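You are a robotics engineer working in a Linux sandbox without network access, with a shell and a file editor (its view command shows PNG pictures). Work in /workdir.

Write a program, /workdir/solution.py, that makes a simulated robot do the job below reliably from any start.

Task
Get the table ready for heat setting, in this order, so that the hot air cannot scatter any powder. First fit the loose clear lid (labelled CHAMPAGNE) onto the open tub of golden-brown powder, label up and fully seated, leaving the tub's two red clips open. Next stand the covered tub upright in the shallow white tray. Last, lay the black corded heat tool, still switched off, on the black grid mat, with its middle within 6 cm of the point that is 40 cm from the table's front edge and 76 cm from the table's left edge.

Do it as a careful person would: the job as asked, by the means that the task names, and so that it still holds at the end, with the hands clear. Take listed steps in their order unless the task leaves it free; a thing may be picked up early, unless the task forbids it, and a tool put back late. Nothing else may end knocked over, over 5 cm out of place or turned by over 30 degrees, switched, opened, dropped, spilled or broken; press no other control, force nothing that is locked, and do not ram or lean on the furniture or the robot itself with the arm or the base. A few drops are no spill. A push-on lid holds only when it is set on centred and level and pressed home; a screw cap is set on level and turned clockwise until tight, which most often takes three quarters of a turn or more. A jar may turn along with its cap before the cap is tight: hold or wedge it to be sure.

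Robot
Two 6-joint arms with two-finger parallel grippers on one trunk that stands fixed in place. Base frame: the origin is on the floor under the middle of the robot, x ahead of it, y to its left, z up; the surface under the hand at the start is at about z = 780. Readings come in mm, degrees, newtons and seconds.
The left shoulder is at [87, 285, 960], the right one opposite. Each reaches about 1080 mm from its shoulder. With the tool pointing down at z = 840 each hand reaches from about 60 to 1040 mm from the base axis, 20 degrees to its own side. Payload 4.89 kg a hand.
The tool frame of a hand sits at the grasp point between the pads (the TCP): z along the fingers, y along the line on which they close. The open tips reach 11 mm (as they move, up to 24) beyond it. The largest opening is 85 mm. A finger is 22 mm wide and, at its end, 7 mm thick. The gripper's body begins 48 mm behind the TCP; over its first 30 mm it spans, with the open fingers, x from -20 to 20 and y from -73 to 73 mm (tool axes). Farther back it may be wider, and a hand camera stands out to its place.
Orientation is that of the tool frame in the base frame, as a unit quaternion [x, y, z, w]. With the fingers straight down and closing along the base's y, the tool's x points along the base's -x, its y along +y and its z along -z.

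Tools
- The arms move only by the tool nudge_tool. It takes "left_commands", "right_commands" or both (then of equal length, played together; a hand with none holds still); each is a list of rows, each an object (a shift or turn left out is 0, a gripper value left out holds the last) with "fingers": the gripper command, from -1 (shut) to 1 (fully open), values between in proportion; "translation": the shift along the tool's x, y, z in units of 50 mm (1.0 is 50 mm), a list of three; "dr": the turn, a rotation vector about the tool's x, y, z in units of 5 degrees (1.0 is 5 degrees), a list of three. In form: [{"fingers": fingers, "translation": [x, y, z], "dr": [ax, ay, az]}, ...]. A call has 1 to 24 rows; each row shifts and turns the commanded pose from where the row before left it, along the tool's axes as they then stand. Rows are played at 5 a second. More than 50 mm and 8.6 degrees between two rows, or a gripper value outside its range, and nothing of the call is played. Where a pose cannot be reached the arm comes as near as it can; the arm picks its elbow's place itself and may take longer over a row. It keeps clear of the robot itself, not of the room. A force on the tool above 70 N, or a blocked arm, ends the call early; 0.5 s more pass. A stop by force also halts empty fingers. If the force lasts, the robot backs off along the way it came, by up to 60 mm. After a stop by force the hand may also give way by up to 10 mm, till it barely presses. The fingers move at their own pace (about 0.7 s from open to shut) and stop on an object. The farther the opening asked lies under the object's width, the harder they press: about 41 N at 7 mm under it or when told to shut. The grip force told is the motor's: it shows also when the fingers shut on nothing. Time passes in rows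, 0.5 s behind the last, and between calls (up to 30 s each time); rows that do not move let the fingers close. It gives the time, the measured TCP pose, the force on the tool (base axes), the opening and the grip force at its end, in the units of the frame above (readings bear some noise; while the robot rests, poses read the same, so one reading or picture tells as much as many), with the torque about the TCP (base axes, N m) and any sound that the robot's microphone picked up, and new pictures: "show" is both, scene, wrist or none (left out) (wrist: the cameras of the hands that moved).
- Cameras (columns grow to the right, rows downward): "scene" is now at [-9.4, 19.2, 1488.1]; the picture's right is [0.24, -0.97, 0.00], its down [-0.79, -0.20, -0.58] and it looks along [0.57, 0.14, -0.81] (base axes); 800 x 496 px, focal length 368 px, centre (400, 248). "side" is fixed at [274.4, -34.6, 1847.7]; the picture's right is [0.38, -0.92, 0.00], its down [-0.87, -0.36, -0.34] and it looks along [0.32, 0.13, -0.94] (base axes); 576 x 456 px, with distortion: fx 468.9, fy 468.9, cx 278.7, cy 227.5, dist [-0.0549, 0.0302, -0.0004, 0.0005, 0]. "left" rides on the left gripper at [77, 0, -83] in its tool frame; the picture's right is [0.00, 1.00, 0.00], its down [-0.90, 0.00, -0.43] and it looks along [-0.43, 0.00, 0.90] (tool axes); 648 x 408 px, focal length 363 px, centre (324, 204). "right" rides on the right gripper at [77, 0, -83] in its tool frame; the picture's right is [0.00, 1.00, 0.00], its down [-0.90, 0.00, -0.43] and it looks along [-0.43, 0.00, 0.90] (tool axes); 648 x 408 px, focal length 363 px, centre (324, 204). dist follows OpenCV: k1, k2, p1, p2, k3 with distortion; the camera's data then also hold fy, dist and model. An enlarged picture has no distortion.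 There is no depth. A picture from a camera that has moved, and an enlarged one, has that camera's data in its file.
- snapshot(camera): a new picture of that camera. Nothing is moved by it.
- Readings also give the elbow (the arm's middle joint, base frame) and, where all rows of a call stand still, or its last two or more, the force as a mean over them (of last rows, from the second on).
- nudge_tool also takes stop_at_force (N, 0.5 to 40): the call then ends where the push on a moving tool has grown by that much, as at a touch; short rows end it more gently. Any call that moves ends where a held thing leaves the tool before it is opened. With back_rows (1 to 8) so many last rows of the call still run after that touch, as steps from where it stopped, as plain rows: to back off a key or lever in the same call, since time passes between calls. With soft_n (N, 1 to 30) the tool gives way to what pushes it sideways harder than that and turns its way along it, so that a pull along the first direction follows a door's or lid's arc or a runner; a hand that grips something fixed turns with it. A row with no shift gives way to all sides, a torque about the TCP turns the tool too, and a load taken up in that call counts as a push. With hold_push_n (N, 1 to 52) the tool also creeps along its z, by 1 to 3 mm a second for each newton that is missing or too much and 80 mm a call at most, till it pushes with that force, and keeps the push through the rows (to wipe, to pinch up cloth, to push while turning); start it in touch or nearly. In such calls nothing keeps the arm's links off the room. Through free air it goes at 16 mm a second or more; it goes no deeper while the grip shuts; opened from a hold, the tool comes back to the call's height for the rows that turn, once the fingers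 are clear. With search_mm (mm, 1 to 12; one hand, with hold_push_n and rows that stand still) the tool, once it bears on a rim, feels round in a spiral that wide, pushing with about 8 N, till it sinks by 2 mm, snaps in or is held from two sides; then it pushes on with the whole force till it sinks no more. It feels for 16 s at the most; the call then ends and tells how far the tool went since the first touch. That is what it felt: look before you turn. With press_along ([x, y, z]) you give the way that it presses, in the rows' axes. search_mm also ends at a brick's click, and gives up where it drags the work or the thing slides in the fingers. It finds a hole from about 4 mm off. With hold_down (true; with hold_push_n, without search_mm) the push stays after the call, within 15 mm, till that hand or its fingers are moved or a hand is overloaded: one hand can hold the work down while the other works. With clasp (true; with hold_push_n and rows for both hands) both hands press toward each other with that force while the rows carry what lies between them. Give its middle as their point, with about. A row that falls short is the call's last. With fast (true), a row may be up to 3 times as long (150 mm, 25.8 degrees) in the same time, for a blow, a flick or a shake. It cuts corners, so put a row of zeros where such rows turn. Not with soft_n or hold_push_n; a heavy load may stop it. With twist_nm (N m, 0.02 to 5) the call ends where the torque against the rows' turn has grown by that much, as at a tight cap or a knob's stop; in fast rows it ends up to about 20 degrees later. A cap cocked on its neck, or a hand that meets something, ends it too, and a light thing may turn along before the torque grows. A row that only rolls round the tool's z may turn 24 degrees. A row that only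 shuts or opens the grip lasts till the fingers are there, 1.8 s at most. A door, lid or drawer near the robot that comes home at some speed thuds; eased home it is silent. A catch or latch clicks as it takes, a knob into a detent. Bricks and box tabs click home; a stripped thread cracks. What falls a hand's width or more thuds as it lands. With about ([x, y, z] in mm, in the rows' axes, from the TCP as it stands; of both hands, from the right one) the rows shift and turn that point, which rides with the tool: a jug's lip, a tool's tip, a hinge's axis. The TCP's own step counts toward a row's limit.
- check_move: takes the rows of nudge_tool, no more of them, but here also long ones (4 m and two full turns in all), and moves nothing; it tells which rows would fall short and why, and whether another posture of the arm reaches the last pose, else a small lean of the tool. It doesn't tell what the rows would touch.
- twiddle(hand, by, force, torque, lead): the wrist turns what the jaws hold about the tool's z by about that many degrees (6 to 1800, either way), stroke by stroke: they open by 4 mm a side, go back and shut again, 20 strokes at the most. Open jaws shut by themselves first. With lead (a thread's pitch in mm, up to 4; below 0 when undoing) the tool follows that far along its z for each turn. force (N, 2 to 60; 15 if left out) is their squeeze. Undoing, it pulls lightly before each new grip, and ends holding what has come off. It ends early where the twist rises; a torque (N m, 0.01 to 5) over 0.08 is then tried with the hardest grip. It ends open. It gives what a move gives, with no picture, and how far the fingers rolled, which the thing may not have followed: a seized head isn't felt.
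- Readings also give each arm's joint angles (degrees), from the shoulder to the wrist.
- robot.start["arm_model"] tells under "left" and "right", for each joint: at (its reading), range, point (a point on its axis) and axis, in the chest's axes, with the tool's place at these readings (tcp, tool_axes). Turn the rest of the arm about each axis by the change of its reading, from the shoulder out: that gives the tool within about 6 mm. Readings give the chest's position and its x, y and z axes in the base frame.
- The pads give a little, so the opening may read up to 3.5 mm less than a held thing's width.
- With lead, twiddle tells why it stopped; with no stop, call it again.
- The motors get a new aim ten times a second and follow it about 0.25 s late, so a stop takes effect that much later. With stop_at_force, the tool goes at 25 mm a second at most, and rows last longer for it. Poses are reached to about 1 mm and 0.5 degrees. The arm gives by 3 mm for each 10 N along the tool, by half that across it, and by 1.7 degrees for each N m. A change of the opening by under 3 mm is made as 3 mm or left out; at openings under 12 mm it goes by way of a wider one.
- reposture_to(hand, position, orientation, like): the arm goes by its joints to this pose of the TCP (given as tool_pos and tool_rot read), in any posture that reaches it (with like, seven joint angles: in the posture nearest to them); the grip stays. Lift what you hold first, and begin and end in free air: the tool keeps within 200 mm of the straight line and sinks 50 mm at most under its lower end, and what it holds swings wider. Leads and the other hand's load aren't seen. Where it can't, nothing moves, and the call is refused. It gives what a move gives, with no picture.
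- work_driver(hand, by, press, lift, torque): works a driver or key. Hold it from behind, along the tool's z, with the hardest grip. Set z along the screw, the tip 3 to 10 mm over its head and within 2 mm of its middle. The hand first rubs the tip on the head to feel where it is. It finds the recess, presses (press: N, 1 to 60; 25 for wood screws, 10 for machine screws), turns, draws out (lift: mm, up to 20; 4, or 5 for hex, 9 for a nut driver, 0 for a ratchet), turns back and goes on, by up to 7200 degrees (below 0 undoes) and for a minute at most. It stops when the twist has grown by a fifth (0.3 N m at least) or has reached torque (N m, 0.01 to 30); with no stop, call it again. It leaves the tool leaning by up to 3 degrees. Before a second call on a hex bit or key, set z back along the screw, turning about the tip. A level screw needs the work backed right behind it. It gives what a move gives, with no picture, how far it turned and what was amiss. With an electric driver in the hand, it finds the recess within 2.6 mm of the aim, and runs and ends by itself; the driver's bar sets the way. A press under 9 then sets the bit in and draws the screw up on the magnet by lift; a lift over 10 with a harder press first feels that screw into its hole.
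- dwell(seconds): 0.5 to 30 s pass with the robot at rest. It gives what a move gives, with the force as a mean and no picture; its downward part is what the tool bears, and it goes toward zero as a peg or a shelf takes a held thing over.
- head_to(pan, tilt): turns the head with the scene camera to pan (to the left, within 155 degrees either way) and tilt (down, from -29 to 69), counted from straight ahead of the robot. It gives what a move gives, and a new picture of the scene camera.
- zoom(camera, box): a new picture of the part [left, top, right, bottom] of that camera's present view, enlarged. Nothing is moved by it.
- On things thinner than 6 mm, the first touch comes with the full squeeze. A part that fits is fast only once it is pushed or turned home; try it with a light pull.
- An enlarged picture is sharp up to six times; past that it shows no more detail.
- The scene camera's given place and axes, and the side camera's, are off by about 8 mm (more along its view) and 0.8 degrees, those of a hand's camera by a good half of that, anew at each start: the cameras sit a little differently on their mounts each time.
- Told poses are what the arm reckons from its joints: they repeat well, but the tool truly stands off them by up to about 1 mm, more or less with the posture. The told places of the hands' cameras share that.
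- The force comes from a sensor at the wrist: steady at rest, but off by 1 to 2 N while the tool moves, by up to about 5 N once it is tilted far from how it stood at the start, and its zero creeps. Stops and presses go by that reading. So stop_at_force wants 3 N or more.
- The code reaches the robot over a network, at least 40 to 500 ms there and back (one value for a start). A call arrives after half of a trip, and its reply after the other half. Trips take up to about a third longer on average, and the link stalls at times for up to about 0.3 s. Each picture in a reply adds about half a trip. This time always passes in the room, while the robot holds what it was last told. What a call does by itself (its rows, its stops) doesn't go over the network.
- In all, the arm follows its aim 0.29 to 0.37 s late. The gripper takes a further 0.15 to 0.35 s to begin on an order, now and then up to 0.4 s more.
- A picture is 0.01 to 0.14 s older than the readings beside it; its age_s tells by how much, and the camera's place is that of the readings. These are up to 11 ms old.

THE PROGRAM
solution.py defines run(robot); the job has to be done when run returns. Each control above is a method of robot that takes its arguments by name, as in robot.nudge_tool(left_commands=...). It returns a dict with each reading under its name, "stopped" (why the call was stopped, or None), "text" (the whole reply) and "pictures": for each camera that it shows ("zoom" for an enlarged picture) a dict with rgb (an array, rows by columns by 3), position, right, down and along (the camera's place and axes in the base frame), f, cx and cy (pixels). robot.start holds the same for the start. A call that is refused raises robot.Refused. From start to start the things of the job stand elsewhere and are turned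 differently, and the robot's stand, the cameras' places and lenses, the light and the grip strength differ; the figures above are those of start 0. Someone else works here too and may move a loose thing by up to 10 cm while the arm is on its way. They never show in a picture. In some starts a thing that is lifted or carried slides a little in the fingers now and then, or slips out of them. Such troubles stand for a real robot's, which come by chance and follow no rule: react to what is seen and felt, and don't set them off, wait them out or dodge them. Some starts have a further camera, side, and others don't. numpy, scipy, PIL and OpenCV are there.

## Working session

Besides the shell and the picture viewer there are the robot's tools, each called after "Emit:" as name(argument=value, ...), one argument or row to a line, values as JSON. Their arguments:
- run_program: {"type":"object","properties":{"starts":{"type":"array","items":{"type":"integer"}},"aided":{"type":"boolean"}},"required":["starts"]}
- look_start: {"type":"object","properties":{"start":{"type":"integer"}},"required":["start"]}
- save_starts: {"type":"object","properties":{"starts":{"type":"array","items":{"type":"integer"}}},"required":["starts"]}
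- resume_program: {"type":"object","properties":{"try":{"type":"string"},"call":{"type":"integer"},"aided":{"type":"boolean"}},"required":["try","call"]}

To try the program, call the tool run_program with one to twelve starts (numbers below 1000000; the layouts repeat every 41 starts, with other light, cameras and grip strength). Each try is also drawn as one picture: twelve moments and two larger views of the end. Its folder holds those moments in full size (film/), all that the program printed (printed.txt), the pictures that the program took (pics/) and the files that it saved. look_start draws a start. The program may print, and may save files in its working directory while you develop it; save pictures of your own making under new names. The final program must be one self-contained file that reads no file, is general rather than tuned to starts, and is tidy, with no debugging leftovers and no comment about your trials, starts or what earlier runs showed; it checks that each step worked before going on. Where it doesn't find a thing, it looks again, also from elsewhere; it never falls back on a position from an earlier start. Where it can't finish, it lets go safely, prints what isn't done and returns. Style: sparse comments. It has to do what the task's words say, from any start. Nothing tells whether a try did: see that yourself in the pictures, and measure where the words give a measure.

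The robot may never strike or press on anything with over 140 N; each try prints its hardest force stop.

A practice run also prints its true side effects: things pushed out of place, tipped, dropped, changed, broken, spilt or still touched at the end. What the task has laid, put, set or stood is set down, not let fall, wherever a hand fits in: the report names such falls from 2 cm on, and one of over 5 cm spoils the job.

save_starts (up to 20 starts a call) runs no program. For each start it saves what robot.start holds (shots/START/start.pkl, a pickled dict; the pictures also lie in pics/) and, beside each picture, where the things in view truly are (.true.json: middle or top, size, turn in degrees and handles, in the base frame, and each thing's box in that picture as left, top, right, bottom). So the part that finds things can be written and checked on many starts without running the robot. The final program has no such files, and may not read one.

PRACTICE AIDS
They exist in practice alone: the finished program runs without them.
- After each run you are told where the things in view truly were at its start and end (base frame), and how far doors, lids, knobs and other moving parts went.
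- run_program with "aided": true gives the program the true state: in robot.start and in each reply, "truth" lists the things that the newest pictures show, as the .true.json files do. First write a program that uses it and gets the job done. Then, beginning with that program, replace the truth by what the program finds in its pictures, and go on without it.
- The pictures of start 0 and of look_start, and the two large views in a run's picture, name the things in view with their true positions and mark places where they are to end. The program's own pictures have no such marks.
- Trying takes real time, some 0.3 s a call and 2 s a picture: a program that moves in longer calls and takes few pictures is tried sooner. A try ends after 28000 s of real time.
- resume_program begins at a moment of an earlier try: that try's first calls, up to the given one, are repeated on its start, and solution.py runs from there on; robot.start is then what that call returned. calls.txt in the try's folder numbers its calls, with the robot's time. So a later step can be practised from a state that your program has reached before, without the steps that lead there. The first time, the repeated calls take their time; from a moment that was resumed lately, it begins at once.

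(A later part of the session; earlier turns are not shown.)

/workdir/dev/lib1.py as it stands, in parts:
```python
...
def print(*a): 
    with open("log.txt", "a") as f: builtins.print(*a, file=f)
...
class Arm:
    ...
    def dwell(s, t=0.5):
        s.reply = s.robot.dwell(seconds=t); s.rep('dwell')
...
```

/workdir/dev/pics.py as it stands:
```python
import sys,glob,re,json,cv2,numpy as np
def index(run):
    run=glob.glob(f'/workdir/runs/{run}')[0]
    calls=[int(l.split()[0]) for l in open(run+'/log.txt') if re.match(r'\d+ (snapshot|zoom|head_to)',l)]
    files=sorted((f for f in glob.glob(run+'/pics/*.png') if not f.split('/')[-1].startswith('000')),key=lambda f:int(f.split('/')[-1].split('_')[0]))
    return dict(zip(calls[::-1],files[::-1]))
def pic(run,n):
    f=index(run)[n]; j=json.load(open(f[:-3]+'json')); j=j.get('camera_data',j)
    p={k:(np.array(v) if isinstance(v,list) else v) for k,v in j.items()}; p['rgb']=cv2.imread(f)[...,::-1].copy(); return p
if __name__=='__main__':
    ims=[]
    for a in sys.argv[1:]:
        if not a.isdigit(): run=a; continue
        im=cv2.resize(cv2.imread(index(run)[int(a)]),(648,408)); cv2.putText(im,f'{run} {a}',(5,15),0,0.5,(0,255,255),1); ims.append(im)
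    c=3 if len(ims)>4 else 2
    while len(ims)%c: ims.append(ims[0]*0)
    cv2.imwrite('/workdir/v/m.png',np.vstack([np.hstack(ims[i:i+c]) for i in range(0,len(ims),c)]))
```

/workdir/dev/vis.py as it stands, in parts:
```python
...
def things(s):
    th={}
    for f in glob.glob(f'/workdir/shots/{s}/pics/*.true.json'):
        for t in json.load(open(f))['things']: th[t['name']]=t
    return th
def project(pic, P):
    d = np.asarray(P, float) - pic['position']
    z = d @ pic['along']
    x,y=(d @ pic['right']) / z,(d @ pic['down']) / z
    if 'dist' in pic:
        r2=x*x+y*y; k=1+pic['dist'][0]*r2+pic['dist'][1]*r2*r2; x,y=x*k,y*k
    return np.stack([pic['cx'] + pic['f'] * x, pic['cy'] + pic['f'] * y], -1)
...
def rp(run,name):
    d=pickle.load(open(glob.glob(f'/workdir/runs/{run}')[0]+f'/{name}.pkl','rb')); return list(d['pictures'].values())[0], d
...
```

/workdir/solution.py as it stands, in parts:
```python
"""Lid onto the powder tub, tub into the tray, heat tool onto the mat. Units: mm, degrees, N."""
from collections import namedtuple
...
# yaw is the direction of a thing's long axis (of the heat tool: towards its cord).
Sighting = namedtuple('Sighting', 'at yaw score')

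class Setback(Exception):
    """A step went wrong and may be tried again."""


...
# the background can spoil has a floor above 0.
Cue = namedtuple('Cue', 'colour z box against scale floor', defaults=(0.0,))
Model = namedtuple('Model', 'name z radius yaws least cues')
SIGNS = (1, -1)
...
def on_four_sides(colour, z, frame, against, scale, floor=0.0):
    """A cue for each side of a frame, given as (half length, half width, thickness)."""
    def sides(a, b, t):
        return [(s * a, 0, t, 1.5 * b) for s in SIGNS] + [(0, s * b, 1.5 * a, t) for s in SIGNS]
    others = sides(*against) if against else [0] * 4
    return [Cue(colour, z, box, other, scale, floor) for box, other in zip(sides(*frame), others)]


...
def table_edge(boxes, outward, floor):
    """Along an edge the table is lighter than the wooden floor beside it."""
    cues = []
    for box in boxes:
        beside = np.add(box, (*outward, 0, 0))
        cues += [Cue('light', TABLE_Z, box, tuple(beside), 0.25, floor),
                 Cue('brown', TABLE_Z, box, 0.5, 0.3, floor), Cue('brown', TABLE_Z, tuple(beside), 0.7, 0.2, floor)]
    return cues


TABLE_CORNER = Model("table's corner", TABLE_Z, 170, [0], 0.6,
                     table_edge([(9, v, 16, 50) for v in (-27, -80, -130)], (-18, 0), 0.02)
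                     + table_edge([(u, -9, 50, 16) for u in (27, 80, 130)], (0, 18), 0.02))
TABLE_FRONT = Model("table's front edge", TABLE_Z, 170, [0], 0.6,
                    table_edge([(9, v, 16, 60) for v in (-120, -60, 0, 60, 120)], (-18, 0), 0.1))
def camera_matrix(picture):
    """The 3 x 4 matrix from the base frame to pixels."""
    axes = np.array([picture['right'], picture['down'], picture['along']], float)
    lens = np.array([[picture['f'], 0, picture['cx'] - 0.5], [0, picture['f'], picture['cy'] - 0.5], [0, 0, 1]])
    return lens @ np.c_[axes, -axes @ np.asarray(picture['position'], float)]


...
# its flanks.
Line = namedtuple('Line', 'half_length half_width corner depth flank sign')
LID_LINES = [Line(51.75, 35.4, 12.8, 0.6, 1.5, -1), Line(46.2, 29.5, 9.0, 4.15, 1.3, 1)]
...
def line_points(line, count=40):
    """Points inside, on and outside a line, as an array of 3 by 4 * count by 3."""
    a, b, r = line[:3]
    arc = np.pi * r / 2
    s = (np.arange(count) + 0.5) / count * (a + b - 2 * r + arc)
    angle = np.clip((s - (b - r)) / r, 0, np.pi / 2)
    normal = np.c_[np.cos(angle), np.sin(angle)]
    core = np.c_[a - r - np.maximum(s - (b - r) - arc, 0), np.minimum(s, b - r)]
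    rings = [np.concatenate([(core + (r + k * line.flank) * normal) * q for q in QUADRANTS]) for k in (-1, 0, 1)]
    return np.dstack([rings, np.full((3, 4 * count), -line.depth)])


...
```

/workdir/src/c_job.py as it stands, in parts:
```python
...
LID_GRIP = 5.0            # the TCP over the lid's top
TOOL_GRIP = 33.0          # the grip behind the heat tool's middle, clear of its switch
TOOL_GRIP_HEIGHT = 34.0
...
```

View /workdir/v/m.png

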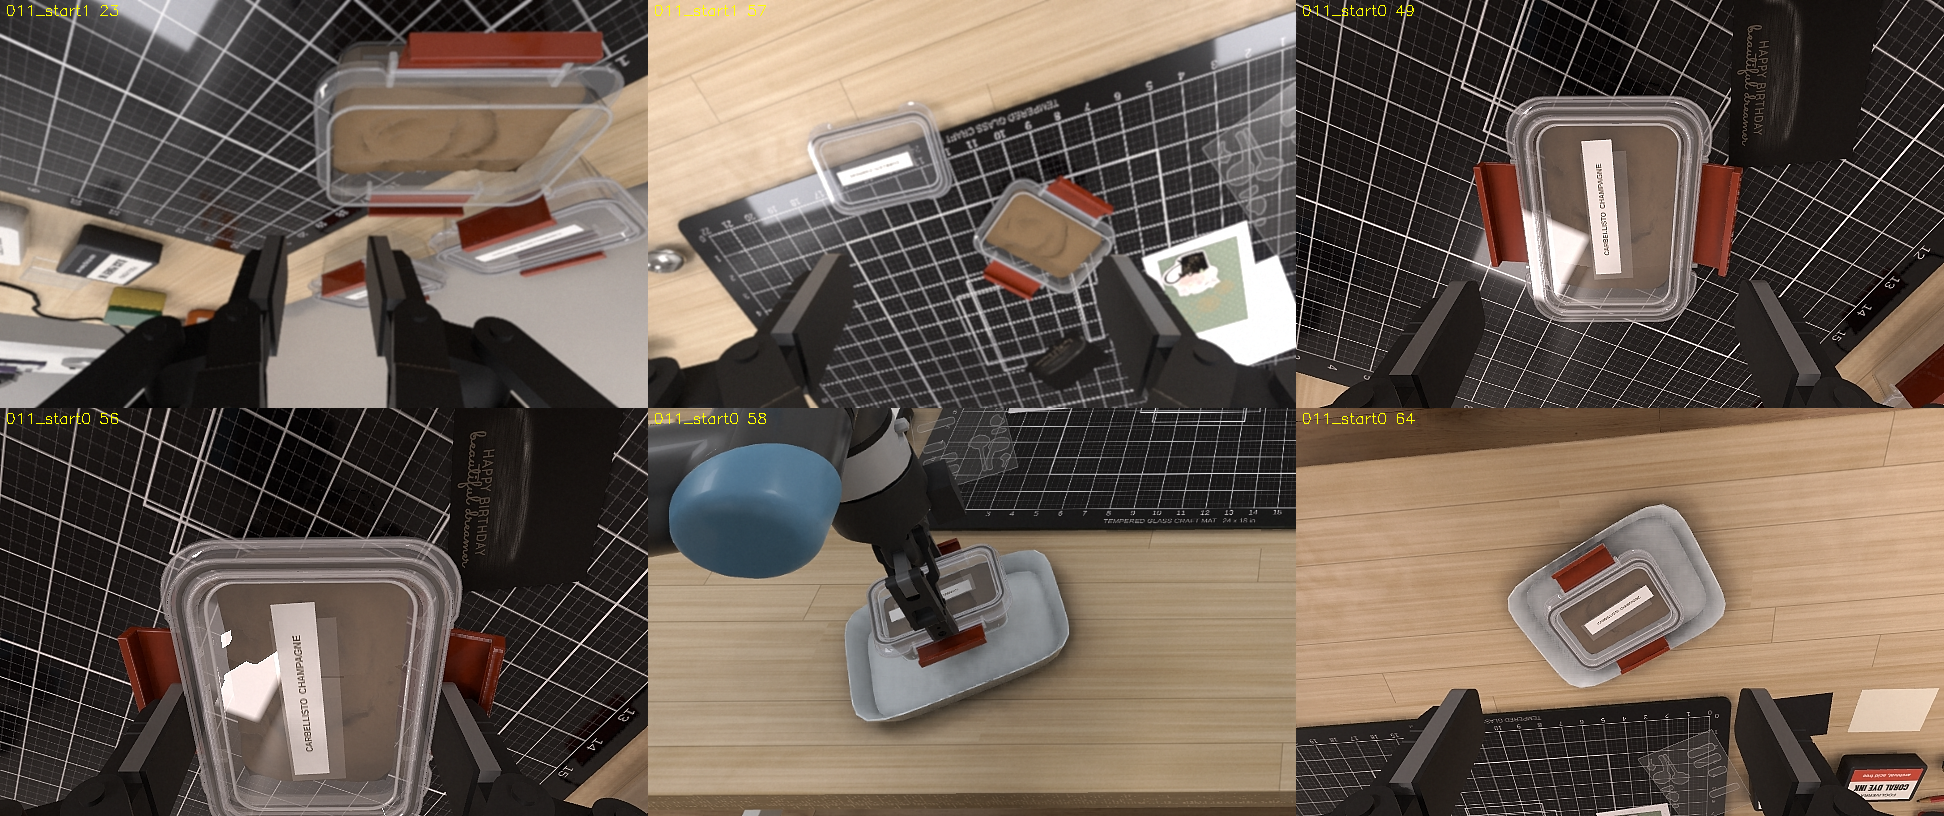

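```bash
cd /workdir; cat > src/a_see.py <<'E'
"""Lid onto the powder tub, tub into the tray, heat tool onto the mat. Units: mm, degrees, N."""
from collections import namedtuple
from contextlib import suppress
from itertools import product

import cv2
import numpy as np
from scipy.spatial.transform import Rotation

TABLE_Z = 780.0
MAT_Z = 786.0
UP = np.array([0.0, 0.0, 1.0])
SIGNS = (1, -1)
QUADRANTS = list(product(SIGNS, SIGNS))

# yaw is the direction of a thing's long axis (of the heat tool: towards its cord).
Sighting = namedtuple('Sighting', 'at yaw score lean roll', defaults=(0.0, 0.0))


class Setback(Exception):
    """A step went wrong and may be tried again."""


class DeadEnd(Exception):
    """Trying again would not help."""


def wrap(angle, period=360):
    return (angle + period / 2) % period - period / 2


def turned(yaw, lean=0.0, roll=0.0):
    """A rotation matrix; a positive lean raises the end that yaw points to."""
    return Rotation.from_euler('ZYX', np.transpose([yaw, -lean, roll]), degrees=True).as_matrix()


def heading(vector):
    return np.degrees(np.arctan2(vector[1], vector[0]))


def apart(a, b):
    return np.hypot(a[0] - b[0], a[1] - b[1])


def at_height(point, z):
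    return np.array([point[0], point[1], z], float)


def ramp(x, low, high):
    return np.clip((x - low) / (high - low), 0, 1)


# ---------------------------------------------------------------- finding things by their colours

# A cue: in the plane at height z, a colour map is higher in one box than in another box (or than
# a number) by about `scale`. Boxes are (u, v, length, width) in the thing's own frame. The more
# easily glare or the background spoils a cue, the higher its floor.
Cue = namedtuple('Cue', 'colour z box against scale floor', defaults=(0.0,))
Model = namedtuple('Model', 'name z radius yaws least cues')
HALF_TURN, FULL_TURN = np.arange(0, 180, 7.5), np.arange(0, 360, 7.5)


def on_four_sides(colour, z, frame, against, scale, floor):
    """A cue for each side of a frame, given as (half length, half width, thickness)."""
    def sides(a, b, t):
        return [(s * a, 0, t, 1.5 * b) for s in SIGNS] + [(0, s * b, 1.5 * a, t) for s in SIGNS]
    others = [against] * 4 if np.isscalar(against) else sides(*against)
    return [Cue(colour, z, box, other, scale, floor) for box, other in zip(sides(*frame), others)]


def table_edge(boxes, outward, floor):
    """Along an edge the table is lighter than the wooden floor beside it."""
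    cues = []
    for box in boxes:
        beside = tuple(np.add(box, (*outward, 0, 0)))
        cues += [Cue('light', TABLE_Z, box, beside, 0.25, floor), Cue('brown', TABLE_Z, box, 0.5, 0.3, floor),
                 Cue('brown', TABLE_Z, beside, 0.7, 0.2, floor)]
    return cues


OPEN_CLIPS = [*[Cue('red', 822, (s * 13, t * 52, 26, 16), (s * 45, t * 52, 20, 16), 0.4, 0.01) for s, t in QUADRANTS],
              *[Cue('red', 822, (0, s * 52, 52, 16), (0, s * 20, 70, 24), 0.3, 0.02) for s in SIGNS],
              *[Cue('grey', 818, (s * 53, 0, 8, 40), 0, 0.5, 0.3) for s in SIGNS]]
TUB = Model('tub', 820, 80, HALF_TURN, 0.65, OPEN_CLIPS + [
    Cue('brown', 812, (s * 19, t * 12, 36, 24), 0.5, 0.3, 0.02) for s, t in QUADRANTS])
COVERED_TUB = Model('tub', 820, 80, HALF_TURN, 0.45, OPEN_CLIPS + [
    Cue('brown', 812, (s * 21, t * 13, 40, 26), 0, 0.6, 0.1) for s, t in QUADRANTS])
LID = Model('lid', 790, 85, HALF_TURN, 0.55, [
    *on_four_sides('grey', 790, (52, 35, 9), (66, 49, 10), 0.4, 0.02),
    *on_four_sides('light', 790, (65, 48, 10), (52, 35, 6), 0.2, 0.1),
    *on_four_sides('pale', 790, (52, 35, 12), 0, 1.0, 0.02),
    *[Cue('brown', 790, (0, s * 21, 70, 10), 0, 0.5, 0.3) for s in SIGNS],
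    Cue('white', 790, (0, 0, 64, 24), 0, 0.3)])
LID_LABEL = Model('lid', 800, 85, HALF_TURN, 0.5, [
    *[Cue('white', 800, (s * 16, 0, 32, 14), (s * 16, t * 17, 32, 12), 0.6, 0.05) for s, t in QUADRANTS],
    *[Cue('white', 800, (s * 22, 0, 16, 14), (s * 44, 0, 12, 14), 0.6, 0.2) for s in SIGNS],
    *on_four_sides('grey', 800, (52, 35, 14), 0, 0.5, 0.1),
    *on_four_sides('pale', 800, (52, 35, 14), 0, 0.5, 0.1)])
TRAY_RIM = Model('tray', 795, 140, HALF_TURN, 0.4, on_four_sides('white', 801, (84, 60, 20), (104, 80, 20), 0.8, 0.05))
TRAY = TRAY_RIM._replace(least=0.72, cues=TRAY_RIM.cues + [
    *[Cue('white', 790, (s * 45, t * 33, 80, 56), 0, 0.8) for s, t in QUADRANTS],
    Cue('light', 785, (0, 0, 120, 80), (0, 0, 176, 128), 0.05, 0.3)])
HEAT_TOOL = Model('heat tool', 810, 150, FULL_TURN, 0.6, [
    *[Cue('dark', 810, (u, 0, 36, 32), 0, 0.8) for u in (-68, 38, 80)],
    *[Cue('teal', 820, (-41, 0, 16, 36), (u, 0, 20, 30), 0.3) for u in (-66, -20)],
    Cue('teal', 810, (114, 0, 22, 16), (70, 0, 50, 30), 0.2, 0.05),
    Cue('copper', 810, (-116, 0, 22, 20), (-70, 0, 30, 30), 0.3, 0.05),
    *[Cue('dark', 810, (20, s * 13, 150, 16), (20, s * 32, 150, 16), 0.8, 0.25) for s in SIGNS]])
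HEAT_TOOL_MIDDLE = HEAT_TOOL._replace(cues=[cue for cue in HEAT_TOOL.cues if abs(cue.box[0]) < 75])
TABLE_CORNER = Model("table's corner", TABLE_Z, 170, [0], 0.6,
                     table_edge([(9, v, 16, 50) for v in (-27, -80, -130)], (-18, 0), 0.02)
                     + table_edge([(u, -9, 50, 16) for u in (27, 80, 130)], (0, 18), 0.02))
TABLE_FRONT = Model("table's front edge", TABLE_Z, 170, [0], 0.75,
                    table_edge([(9, v, 16, 60) for v in (-120, -60, 0, 60, 120)], (-18, 0), 0.1))


def camera_matrix(picture):
    """The 3 x 4 matrix from the base frame to pixels."""
    axes = np.array([picture['right'], picture['down'], picture['along']], float)
    lens = np.array([[picture['f'], 0, picture['cx'] - 0.5], [0, picture['f'], picture['cy'] - 0.5], [0, 0, 1]])
    return lens @ np.c_[axes, -axes @ np.asarray(picture['position'], float)]


def box_around(picture, place, half_width):
    """The part of a picture that shows so many mm on both sides of a place."""
    u, v, depth = camera_matrix(picture) @ (*place, 1)
    size = np.array(picture['rgb'].shape[1::-1])
    half = np.minimum(half_width * picture['f'] / abs(depth) * np.array([1, 0.63]), size / 2)
    middle = np.clip((u / depth, v / depth), half, size - half)
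    return [int(edge) for edge in (*(middle - half), *(middle + half))]


def colour_maps(picture):
    r, g, b = np.log(cv2.GaussianBlur(picture['rgb'].astype(np.float32), (0, 0), 0.7) + 12).transpose(2, 0, 1)
    grey = ramp(r - b, 0.32, 0.08)
    return {'light': np.maximum(g - 4.3, 0), 'grey': grey, 'pale': ramp(g, 4.2, 4.7),
            'white': grey * ramp(g, 4.5, 4.9), 'dark': ramp(r - b, 0.4, 0.2) * ramp(g, 4.95, 4.55),
            'red': ramp(r - g, 0.14, 0.5), 'copper': ramp(r - b, 0.3, 0.7),
            'teal': ramp(g - r, 0.08, 0.26) * ramp(abs(g - b), 0.22, 0.1) * ramp(g, 5.2, 4.9),
            'brown': (1 - grey) * ramp(g, 3.6, 4.1) * ramp(r - g, 0.42, 0.3)}


def top_view(image, matrix, z, centre, grid, half):
    """The plane at height z seen from above; `grid` takes a step in columns and rows to mm."""
    plane = np.array([[*grid[0], 0], [*grid[1], 0], [0, 0, z], [0, 0, 1]])
    plane[:2, 2] = centre[:2] - grid @ [half, half]
    return cv2.warpPerspective(image, matrix @ plane, (2 * half + 1,) * 2,
                               flags=cv2.INTER_LINEAR | cv2.WARP_INVERSE_MAP)


def best_at_yaw(model, maps, matrix, centre, radius, yaw, step, shun=()):
    reach, margin = int(radius / step), int(model.radius / step)
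    grid = turned(yaw)[:2, :2] * step
    views = {(colour, z): top_view(maps[colour], matrix, z, centre, grid, reach + margin)
             for colour, z in {cue[:2] for cue in model.cues}}

    def mean(cue, box):
        if np.isscalar(box):
            return box
        u, v, length, width = np.array(box) / step
        column, row = margin + int(round(u)), margin + int(round(v))
        blurred = cv2.blur(views[cue[:2]], (int(length / 2) * 2 + 1, int(width / 2) * 2 + 1))
        return blurred[row:row + 2 * reach + 1, column:column + 2 * reach + 1]

    score = cv2.circle(np.zeros((2 * reach + 1,) * 2, np.float32), (reach, reach), reach, 1, -1)
    for place in shun:
        column, row = np.linalg.solve(grid, place[:2] - centre[:2]) + reach
        cv2.circle(score, (int(column), int(row)), int(60 / step), 0, -1)
    for cue in model.cues:
        excess = np.maximum(mean(cue, cue.box) - mean(cue, cue.against), 0)
        score *= cue.floor + (1 - cue.floor) * np.tanh(excess / cue.scale)
    row, column = np.unravel_index(np.argmax(score), score.shape)
    place = centre[:2] + grid @ [column - reach, row - reach]
    return Sighting(at_height(place, model.z), yaw, float(score[row, column]) ** (1 / len(model.cues)))


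def best_of(sightings):
    return max(sightings, key=lambda sighting: sighting.score)


def detect(model, picture, centre, radius, shun=()):
    """The best match within `radius` of `centre`, away from the places in `shun`."""
    view = model, colour_maps(picture), camera_matrix(picture)
    rough = best_of(best_at_yaw(*view, np.asarray(centre, float), radius, yaw, 3.0, shun) for yaw in model.yaws)
    return best_of(best_at_yaw(*view, rough.at, 10, rough.yaw + turn, 1.0) for turn in range(-9, 10))


# ---------------------------------------------------------------- measuring the lid and the rim

# A line: a rounded rectangle at a depth under the thing's top, brighter (1) or darker (-1) than
# its flanks. The lid has its gasket and a ridge, the tub its rim.
Line = namedtuple('Line', 'half_length half_width corner depth flank sign')
LID_LINES = [Line(51.75, 35.4, 12.8, 0.6, 1.5, -1), Line(46.2, 29.5, 9.0, 4.15, 1.3, 1)]
RIM_LINES = [Line(49.5, 33.1, 11.0, 0.0, 1.3, 1)]


def line_points(line, count):
    """Points inside, on and outside a line, as an array of 3 by 4 * count by 3."""
    a, b, r = line[:3]
    arc = np.pi * r / 2
    s = (np.arange(count) + 0.5) / count * (a + b - 2 * r + arc)
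    angle = np.clip((s - (b - r)) / r, 0, np.pi / 2)
    normal = np.c_[np.cos(angle), np.sin(angle)]
    core = np.c_[a - r - np.maximum(s - (b - r) - arc, 0), np.minimum(s, b - r)]
    rings = [np.concatenate([(core + (r + k * line.flank) * normal) * q for q in QUADRANTS]) for k in (-1, 0, 1)]
    return np.dstack([rings, np.full((3, 4 * count), -line.depth)])


def fit_lines(lines, picture, guess, shift, rise, turn, tilt=0.0, rounds=1):
    """The pose near a guess that lays the lines best on the picture; it rises along the line of sight."""
    image = cv2.GaussianBlur(np.log(picture['rgb'][..., 1:].astype(np.float32).mean(2) + 25), (0, 0), 0.7)
    matrix = camera_matrix(picture)
    signs = np.array([line.sign for line in lines])[:, None]
    sight = picture['position'] - guess.at
    moves = np.eye(6)
    moves[2, :3] = sight / sight[2]

    def ranked(poses, count):
        points = np.stack([line_points(line, count) for line in lines]).astype(np.float32)
        q = (matrix[:, :3] @ turned(*poses[:, 3:].T)).astype(np.float32) @ points.reshape(-1, 3).T
        q += (poses[:, :3] @ matrix[:, :3].T + matrix[:, 3]).astype(np.float32)[..., None]
        seen = cv2.remap(image, q[:, 0] / q[:, 2], q[:, 1] / q[:, 2], cv2.INTER_LINEAR,
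                         borderMode=cv2.BORDER_REPLICATE).reshape(-1, *points.shape[:3])
        scores = np.tanh(signs * (seen[:, :, 1] - (seen[:, :, 0] + seen[:, :, 2]) / 2) / 0.25).mean((1, 2))
        return poses[np.argsort(-scores)], float(scores.max())

    random = np.random.default_rng(0)
    spread = np.array([shift, shift, rise, turn, tilt, tilt], float)
    centre = np.array([*guess.at, guess.yaw, guess.lean, guess.roll])
    poses = np.concatenate([ranked(centre + spread * random.uniform(-1, 1, (20000, 6)) @ moves, 8)[0][:30 + 70 // rounds]
                            for _ in range(rounds)])
    jitter = np.minimum(spread, [1.2, 1.2, 2.0 + rise / 8, 1.5, 1 + tilt / 6, 1 + tilt / 6])
    for keep in (400, 200, 100, 50, 30, 20, 15, *[10] * 9):
        parents = poses[:keep]
        children = np.repeat(parents, 25, 0) + jitter * random.standard_normal((25 * len(parents), 6)) @ moves
        poses, score = ranked(np.r_[parents, children], 40 if keep < 60 else 12)
        jitter = jitter * 0.8
    return Sighting(poses[0, :3], poses[0, 3], score, *poses[0, 4:])
E
cat > src/b_arm.py <<'E'


# ---------------------------------------------------------------- the arms

CAMERA_MOUNT = np.array([77.0, 0.0, -83.0])
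CAMERA_AXIS = np.array([-0.43, 0.0, 0.903])
OPEN = 85.0
CLEAR_Z = 880.0


def attitude(yaw, lean=0.0, roll=0.0):
    """Fingers down and closing across yaw; a positive lean swings the tips towards yaw."""
    return turned(yaw, lean, roll) @ np.diag([-1.0, 1.0, -1.0])


class Arm:
    def __init__(self, robot, side, last_seen):
        self.robot, self.side, self.last_seen, self.reply = robot, side, last_seen, robot.start
        self.sign = 1 if side == 'left' else -1
        self.base = np.array([60.0, 420.0 * self.sign, 960.0])
        self.rest = np.array([430.0, 780.0, 1110.0] if side == 'left' else [450.0, -600.0, 1100.0])
        self.asked = OPEN
        self.held = self.held_width = self.camera_error = None
        self.heard_snap = False

    def read(self, name):
        return np.array(self.reply[f'{self.side}_{name}'], float)

    @property
    def at(self):
        return self.read('tool_pos')

    @property
    def rotation(self):
        return Rotation.from_quat(self.read('tool_rot')).as_matrix()

    @property
    def angles(self):
        yaw, pitch, roll = Rotation.from_matrix(self.rotation @ attitude(0)).as_euler('ZYX', degrees=True)
        return np.array([self.nearest_yaw(self.at, yaw, 360), -pitch, roll])

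    def bearing(self, point):
        return heading(point - self.base)

    def nearest_yaw(self, point, yaw, period=180):
        """The equivalent of yaw that twists the wrist least."""
        return self.bearing(point) + wrap(yaw - self.bearing(point), period)

    def facing(self, thing):
        """The same pose of a two-ended thing, told from the end that suits the wrist."""
        yaw = self.nearest_yaw(thing.at, thing.yaw)
        sign = 1 if abs(wrap(yaw - thing.yaw)) < 90 else -1
        return thing._replace(yaw=yaw, lean=sign * thing.lean, roll=sign * thing.roll)

    def reaches(self, at, yaw=0.0, lean=0.0, spare=15.0):
        """From the arm's link lengths: 242 wrist to TCP, 134 sideways, 100 wrist link, 817 outstretched."""
        fingers = attitude(yaw, lean)[:, 2]
        wrist = at - 242 * fingers - self.base
        span = np.hypot(*wrist[:2])
        if span < 280:
            return False
        plane = turned(heading(wrist) + self.sign * np.degrees(np.arcsin(134 / span)))[:, 0]
        tilt = np.arctan2(fingers @ plane, -fingers[2])
        stretch = np.hypot(np.sqrt(span ** 2 - 134 ** 2) - 100 * np.cos(tilt), wrist[2] - 100 * np.sin(tilt))
        return stretch < 817 - spare

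    def play(self, rows, **options):
        """Plays the rows and keeps track of what is held; False if they were stopped."""
        for first in range(0, len(rows), 24):
            part = [dict(row, fingers=self.asked / 42.5 - 1) for row in rows[first:first + 24]]
            self.reply = self.robot.nudge_tool(**{f'{self.side}_commands': part}, **options)
            self.heard_snap |= 'snap' in self.reply['text']
            stopped = self.reply['stopped'] or ''
            if self.held:
                self.last_seen[self.held.name] = at_height(self.at, self.held.z)
                if 'left the tool' in stopped or self.read('opening') < self.held_width - 6:
                    name, self.held = self.held.name, None
                    raise Setback(f'the {name} slipped out of the hand')
            if stopped:
                return False
        return True

    def rows_to(self, at, angles, step):
        start, shift = self.angles, at - self.at
        count = int(max(np.linalg.norm(shift) / step, np.abs(angles - start).sum() / min(7.5, step / 4 + 1))) + 1
        rows, rotation = [], self.rotation
        for k in range(1, count + 1):
            following = attitude(*(start + (angles - start) * k / count))
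            turn = Rotation.from_matrix(rotation.T @ following).as_rotvec(degrees=True)
            rows.append({'translation': list(rotation.T @ shift / count / 50), 'dr': list(turn / 5)})
            rotation = following
        return rows

    def go(self, at, yaw=None, lean=0.0, roll=0.0, step=45.0, within=4.0):
        """A straight move through free air, corrected until the hand is there. No yaw: no turn."""
        angles = self.angles if yaw is None else np.array([yaw, lean, roll])
        for _ in range(3):
            if not self.play(self.rows_to(at, angles, step)):
                raise Setback(f'the {self.side} arm was stopped')
            if np.linalg.norm(self.at - at) < within:
                return
        if np.linalg.norm(self.at - at) > 4:
            raise Setback(f'the {self.side} arm fell short')

    def to_height(self, z, step=45.0):
        self.go(at_height(self.at, z), step=step)

    def travel(self, at, *angles):
        """Goes there with an empty hand, clear of the things on the table."""
        if self.at[2] < CLEAR_Z - 5:
            self.to_height(CLEAR_Z)
        if at[2] < CLEAR_Z - 5:
            self.go(at_height(at, CLEAR_Z), *angles)
        self.go(at, *angles)

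    def park(self):
        if apart(self.at, self.rest) > 10:
            self.travel(self.rest, self.bearing(self.rest))

    def feel(self, shift, force=4.0, step=3.0):
        """Shifts the hand slowly until it bears on something; True if it does."""
        count = int(np.linalg.norm(shift) / step) + 1
        return not self.play([{'translation': list(self.rotation.T @ shift / count / 50)}] * count, stop_at_force=force)

    def lower(self, z, force=4.0, step=3.0):
        return self.feel(UP * (z - self.at[2]), force, step)

    def grip(self, opening):
        self.held = None
        if opening != self.asked:
            self.asked = opening
            self.play([{}])

    def take(self, model, opening, least, most):
        self.grip(opening)
        if not least < self.read('opening') < most:
            raise Setback(f'the fingers missed the {model.name}')
        self.held, self.held_width = model, self.read('opening')

    def let_go(self):
        self.grip(min(OPEN, float(self.read('opening')) + 24))
        if self.at[2] < CLEAR_Z - 5:
            self.to_height(CLEAR_Z, step=25)
        self.grip(OPEN)

    def load(self):
        self.reply = self.robot.dwell(seconds=1.5)
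        return -self.read('ft_force')[2]

    def corrected(self, picture):
        error = 0 if self.camera_error is None else self.rotation @ self.camera_error
        return dict(picture, position=np.asarray(picture['position'], float) - error)

    def picture(self):
        return self.corrected(self.robot.snapshot(camera=self.side)['pictures'][self.side])

    def zoom(self, picture, place):
        return self.corrected(self.robot.zoom(camera=self.side, box=box_around(picture, place, 135))['pictures']['zoom'])

    def view_pose(self, point):
        """A pose that has the point in the middle of the hand camera's picture, or None."""
        yaw = self.bearing(point)
        for lean in (0, 10, 20, 30):
            at = point - attitude(yaw, lean) @ (CAMERA_MOUNT + 330 * CAMERA_AXIS)
            if self.reaches(at, yaw, lean):
                return at, yaw, lean
        return None
E
cat > dev/t7.py <<'E'
import sys,time; sys.path[:0]=['dev','src']
from vis import load,things,rp
from pics import pic as rpic
from a_see import *
np.set_printoptions(precision=1,suppress=True,linewidth=200)
def show(tag,p,c,rad=170):
    o=tag
    for M in (LID,LID_LABEL):
        k=detect(M,p,np.add(c,[20,20,0]),rad); o+=f' | {k.at[:2]-c[:2]} {k.yaw:.0f} {k.score:.2f}'
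    t0=time.time(); f=fit_lines(LID_LINES,p,k,12,14,8,6); t1=time.time()
    o+=f' || {f.at-c} {f.yaw:.1f} {f.lean:.1f} {f.roll:.1f} {f.score:.2f} {t1-t0:.1f}s'
    f=fit_lines(LID_LINES,p,k._replace(at=k.at+(p['position']-k.at)*15/(p['position']-k.at)[2]),13,32,15,32,rounds=15)
    print(o,f' || {f.at-c} {f.yaw:.1f} {f.lean:.1f} {f.roll:.1f} {f.score:.2f} {time.time()-t1:.1f}s')
show('drop',rpic('011_start1',57),np.array([681,118,798.]))
show('cov',rpic('011_start0',47),np.array([871,128,831.]))
show('tray',rpic('011_start0',64),np.array([486,380,829.]))
for s in (2,5,27,34):
    c=np.array(things(s)['champagne tub lid']['centre'])+[0,0,6.]
    for n in ('lidA','lidD','front'): show(f'{s} {n}',rp(f'010_start{s}',n)[0],c)
    p=rp(f'010_start{s}','scene')[0]; k=detect(LID_LABEL,p,(750,100,0),750); print('scene',k.at-c,k.score)
E
python3 dev/t7.py
```

```text
drop | [  37.  -154.5] 32 0.53 | [152.1 103.2] 29 0.75 || [127.2 112.7  18.5] 37.7 -1.9 0.8 0.11 0.2s  || [124.  110.3  19.4] 41.4 3.5 2.4 0.10 1.1s
cov | [15.2 -6. ] 115 0.40 | [10.9 -8.3] 119 0.90 || [ 1.8 -1.8 -3.2] 116.6 0.9 -2.3 0.52 0.2s  || [ 1.6 -4.6  1.6] 116.2 0.1 0.5 0.73 1.2s
tray | [ 38.9 -25.7] 70 0.47 | [ 9.1 -1.3] 121 0.91 || [  6.4  -3.5 -15. ] 116.3 -2.3 2.6 0.46 0.2s  || [ 1.3 -3.9  1.8] 117.1 -0.2 0.4 0.71 1.2s
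2 lidA | [-1.4  3.5] 24 0.81 | [ 1.3 -3.5] 27 0.81 || [0.6 3.1 3.1] 24.8 -0.6 1.1 0.54 0.2s  || [0.7 3.1 3.2] 24.7 -0.5 1.1 0.54 1.2s
2 lidD | [ 4.1 -1.7] 24 0.84 | [ 0.8 -4.2] 28 0.80 || [ 1.9 -1.7  1.1] 24.5 0.5 0.3 0.82 0.2s  || [ 2.  -1.6  1. ] 24.5 -0.0 -0.2 0.82 1.2s
2 front | [-0.4  3.9] 24 0.62 | [109.2  50.5] 151 0.59 || [98.4 70.5 23.1] 139.7 -0.4 7.8 0.07 0.2s  || [78.8 55.9 36.6] 144.7 -4.0 -29.8 0.13 1.1s
scene [-325.7 -333.4    8. ] 0.7738143313855678
5 lidA | [-3.8  1.5] 24 0.78 | [-7.9 -7.7] 28 0.83 || [-4.4  0.8  2.6] 24.8 -0.0 0.6 0.47 0.2s  || [-4.4  0.8  2.6] 24.6 0.1 0.6 0.47 1.2s
5 lidD | [3.7 4.7] 24 0.83 | [-3.5  0.6] 28 0.76 || [1.3 5.4 0.6] 24.7 0.3 0.0 0.79 0.2s  || [1.2 5.4 0.6] 24.7 0.7 0.1 0.79 1.2s
5 front | [3.  8.7] 22 0.62 | [44.8 22.6] 104 0.61 || [45.3 19.5 19. ] 117.4 0.3 -3.7 0.05 0.2s  || [20.1 52.  74.1] 111.5 33.7 -33.0 0.13 1.2s
scene [-319.3 -400.     8. ] 0.8014991924597645
27 lidA | [-1.3 -1.8] 24 0.83 | [-0.2 -9. ] 28 0.82 || [-0.4 -2.8  5. ] 24.7 0.3 1.5 0.40 0.2s  || [-0.3 -2.8  5. ] 24.8 -0.0 1.4 0.40 1.2s
27 lidD | [0.7 1.3] 24 0.86 | [-1.1 -1.4] 29 0.82 || [-0.4  1.1  4.3] 24.6 0.5 -0.6 0.75 0.2s  || [-0.4  1.1  4.3] 24.6 0.2 -0.7 0.75 1.2s
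27 front | [-2.6 15.8] 178 0.59 | [-4.9 23.6] 164 0.64 || [-5.4 14.2 -0.9] 170.7 4.7 10.9 0.03 0.2s  || [-1.7 31.8 34.6] 182.8 23.6 4.6 0.09 1.1s
scene [-17.4   6.    8. ] 0.8127734073129219
34 lidA | [-0.7 -0.7] 26 0.86 | [ 1.  -7.1] 29 0.81 || [-0.2  2.1 -2.1] 24.9 0.4 0.0 0.65 0.2s  || [-0.1  2.  -2. ] 24.9 0.5 -0.1 0.65 1.2s
34 lidD | [ 1.5 -0.6] 22 0.86 | [-1.  -3.7] 28 0.80 || [ 1.2 -0.5 -3.9] 25.1 0.0 -0.2 0.87 0.2s  || [ 1.3 -0.5 -3.9] 25.1 -0.3 -0.3 0.87 1.2s
34 front | [6.  6.2] 28 0.74 | [105.4   7. ] 100 0.74 || [95.6 10.8 17.9] 90.5 1.5 5.5 0.16 0.2s  || [92.9 24.1 18. ] 109.2 42.1 -12.2 0.22 1.2s
scene [-10.3  -5.2   8. ] 0.8106725920293167
```

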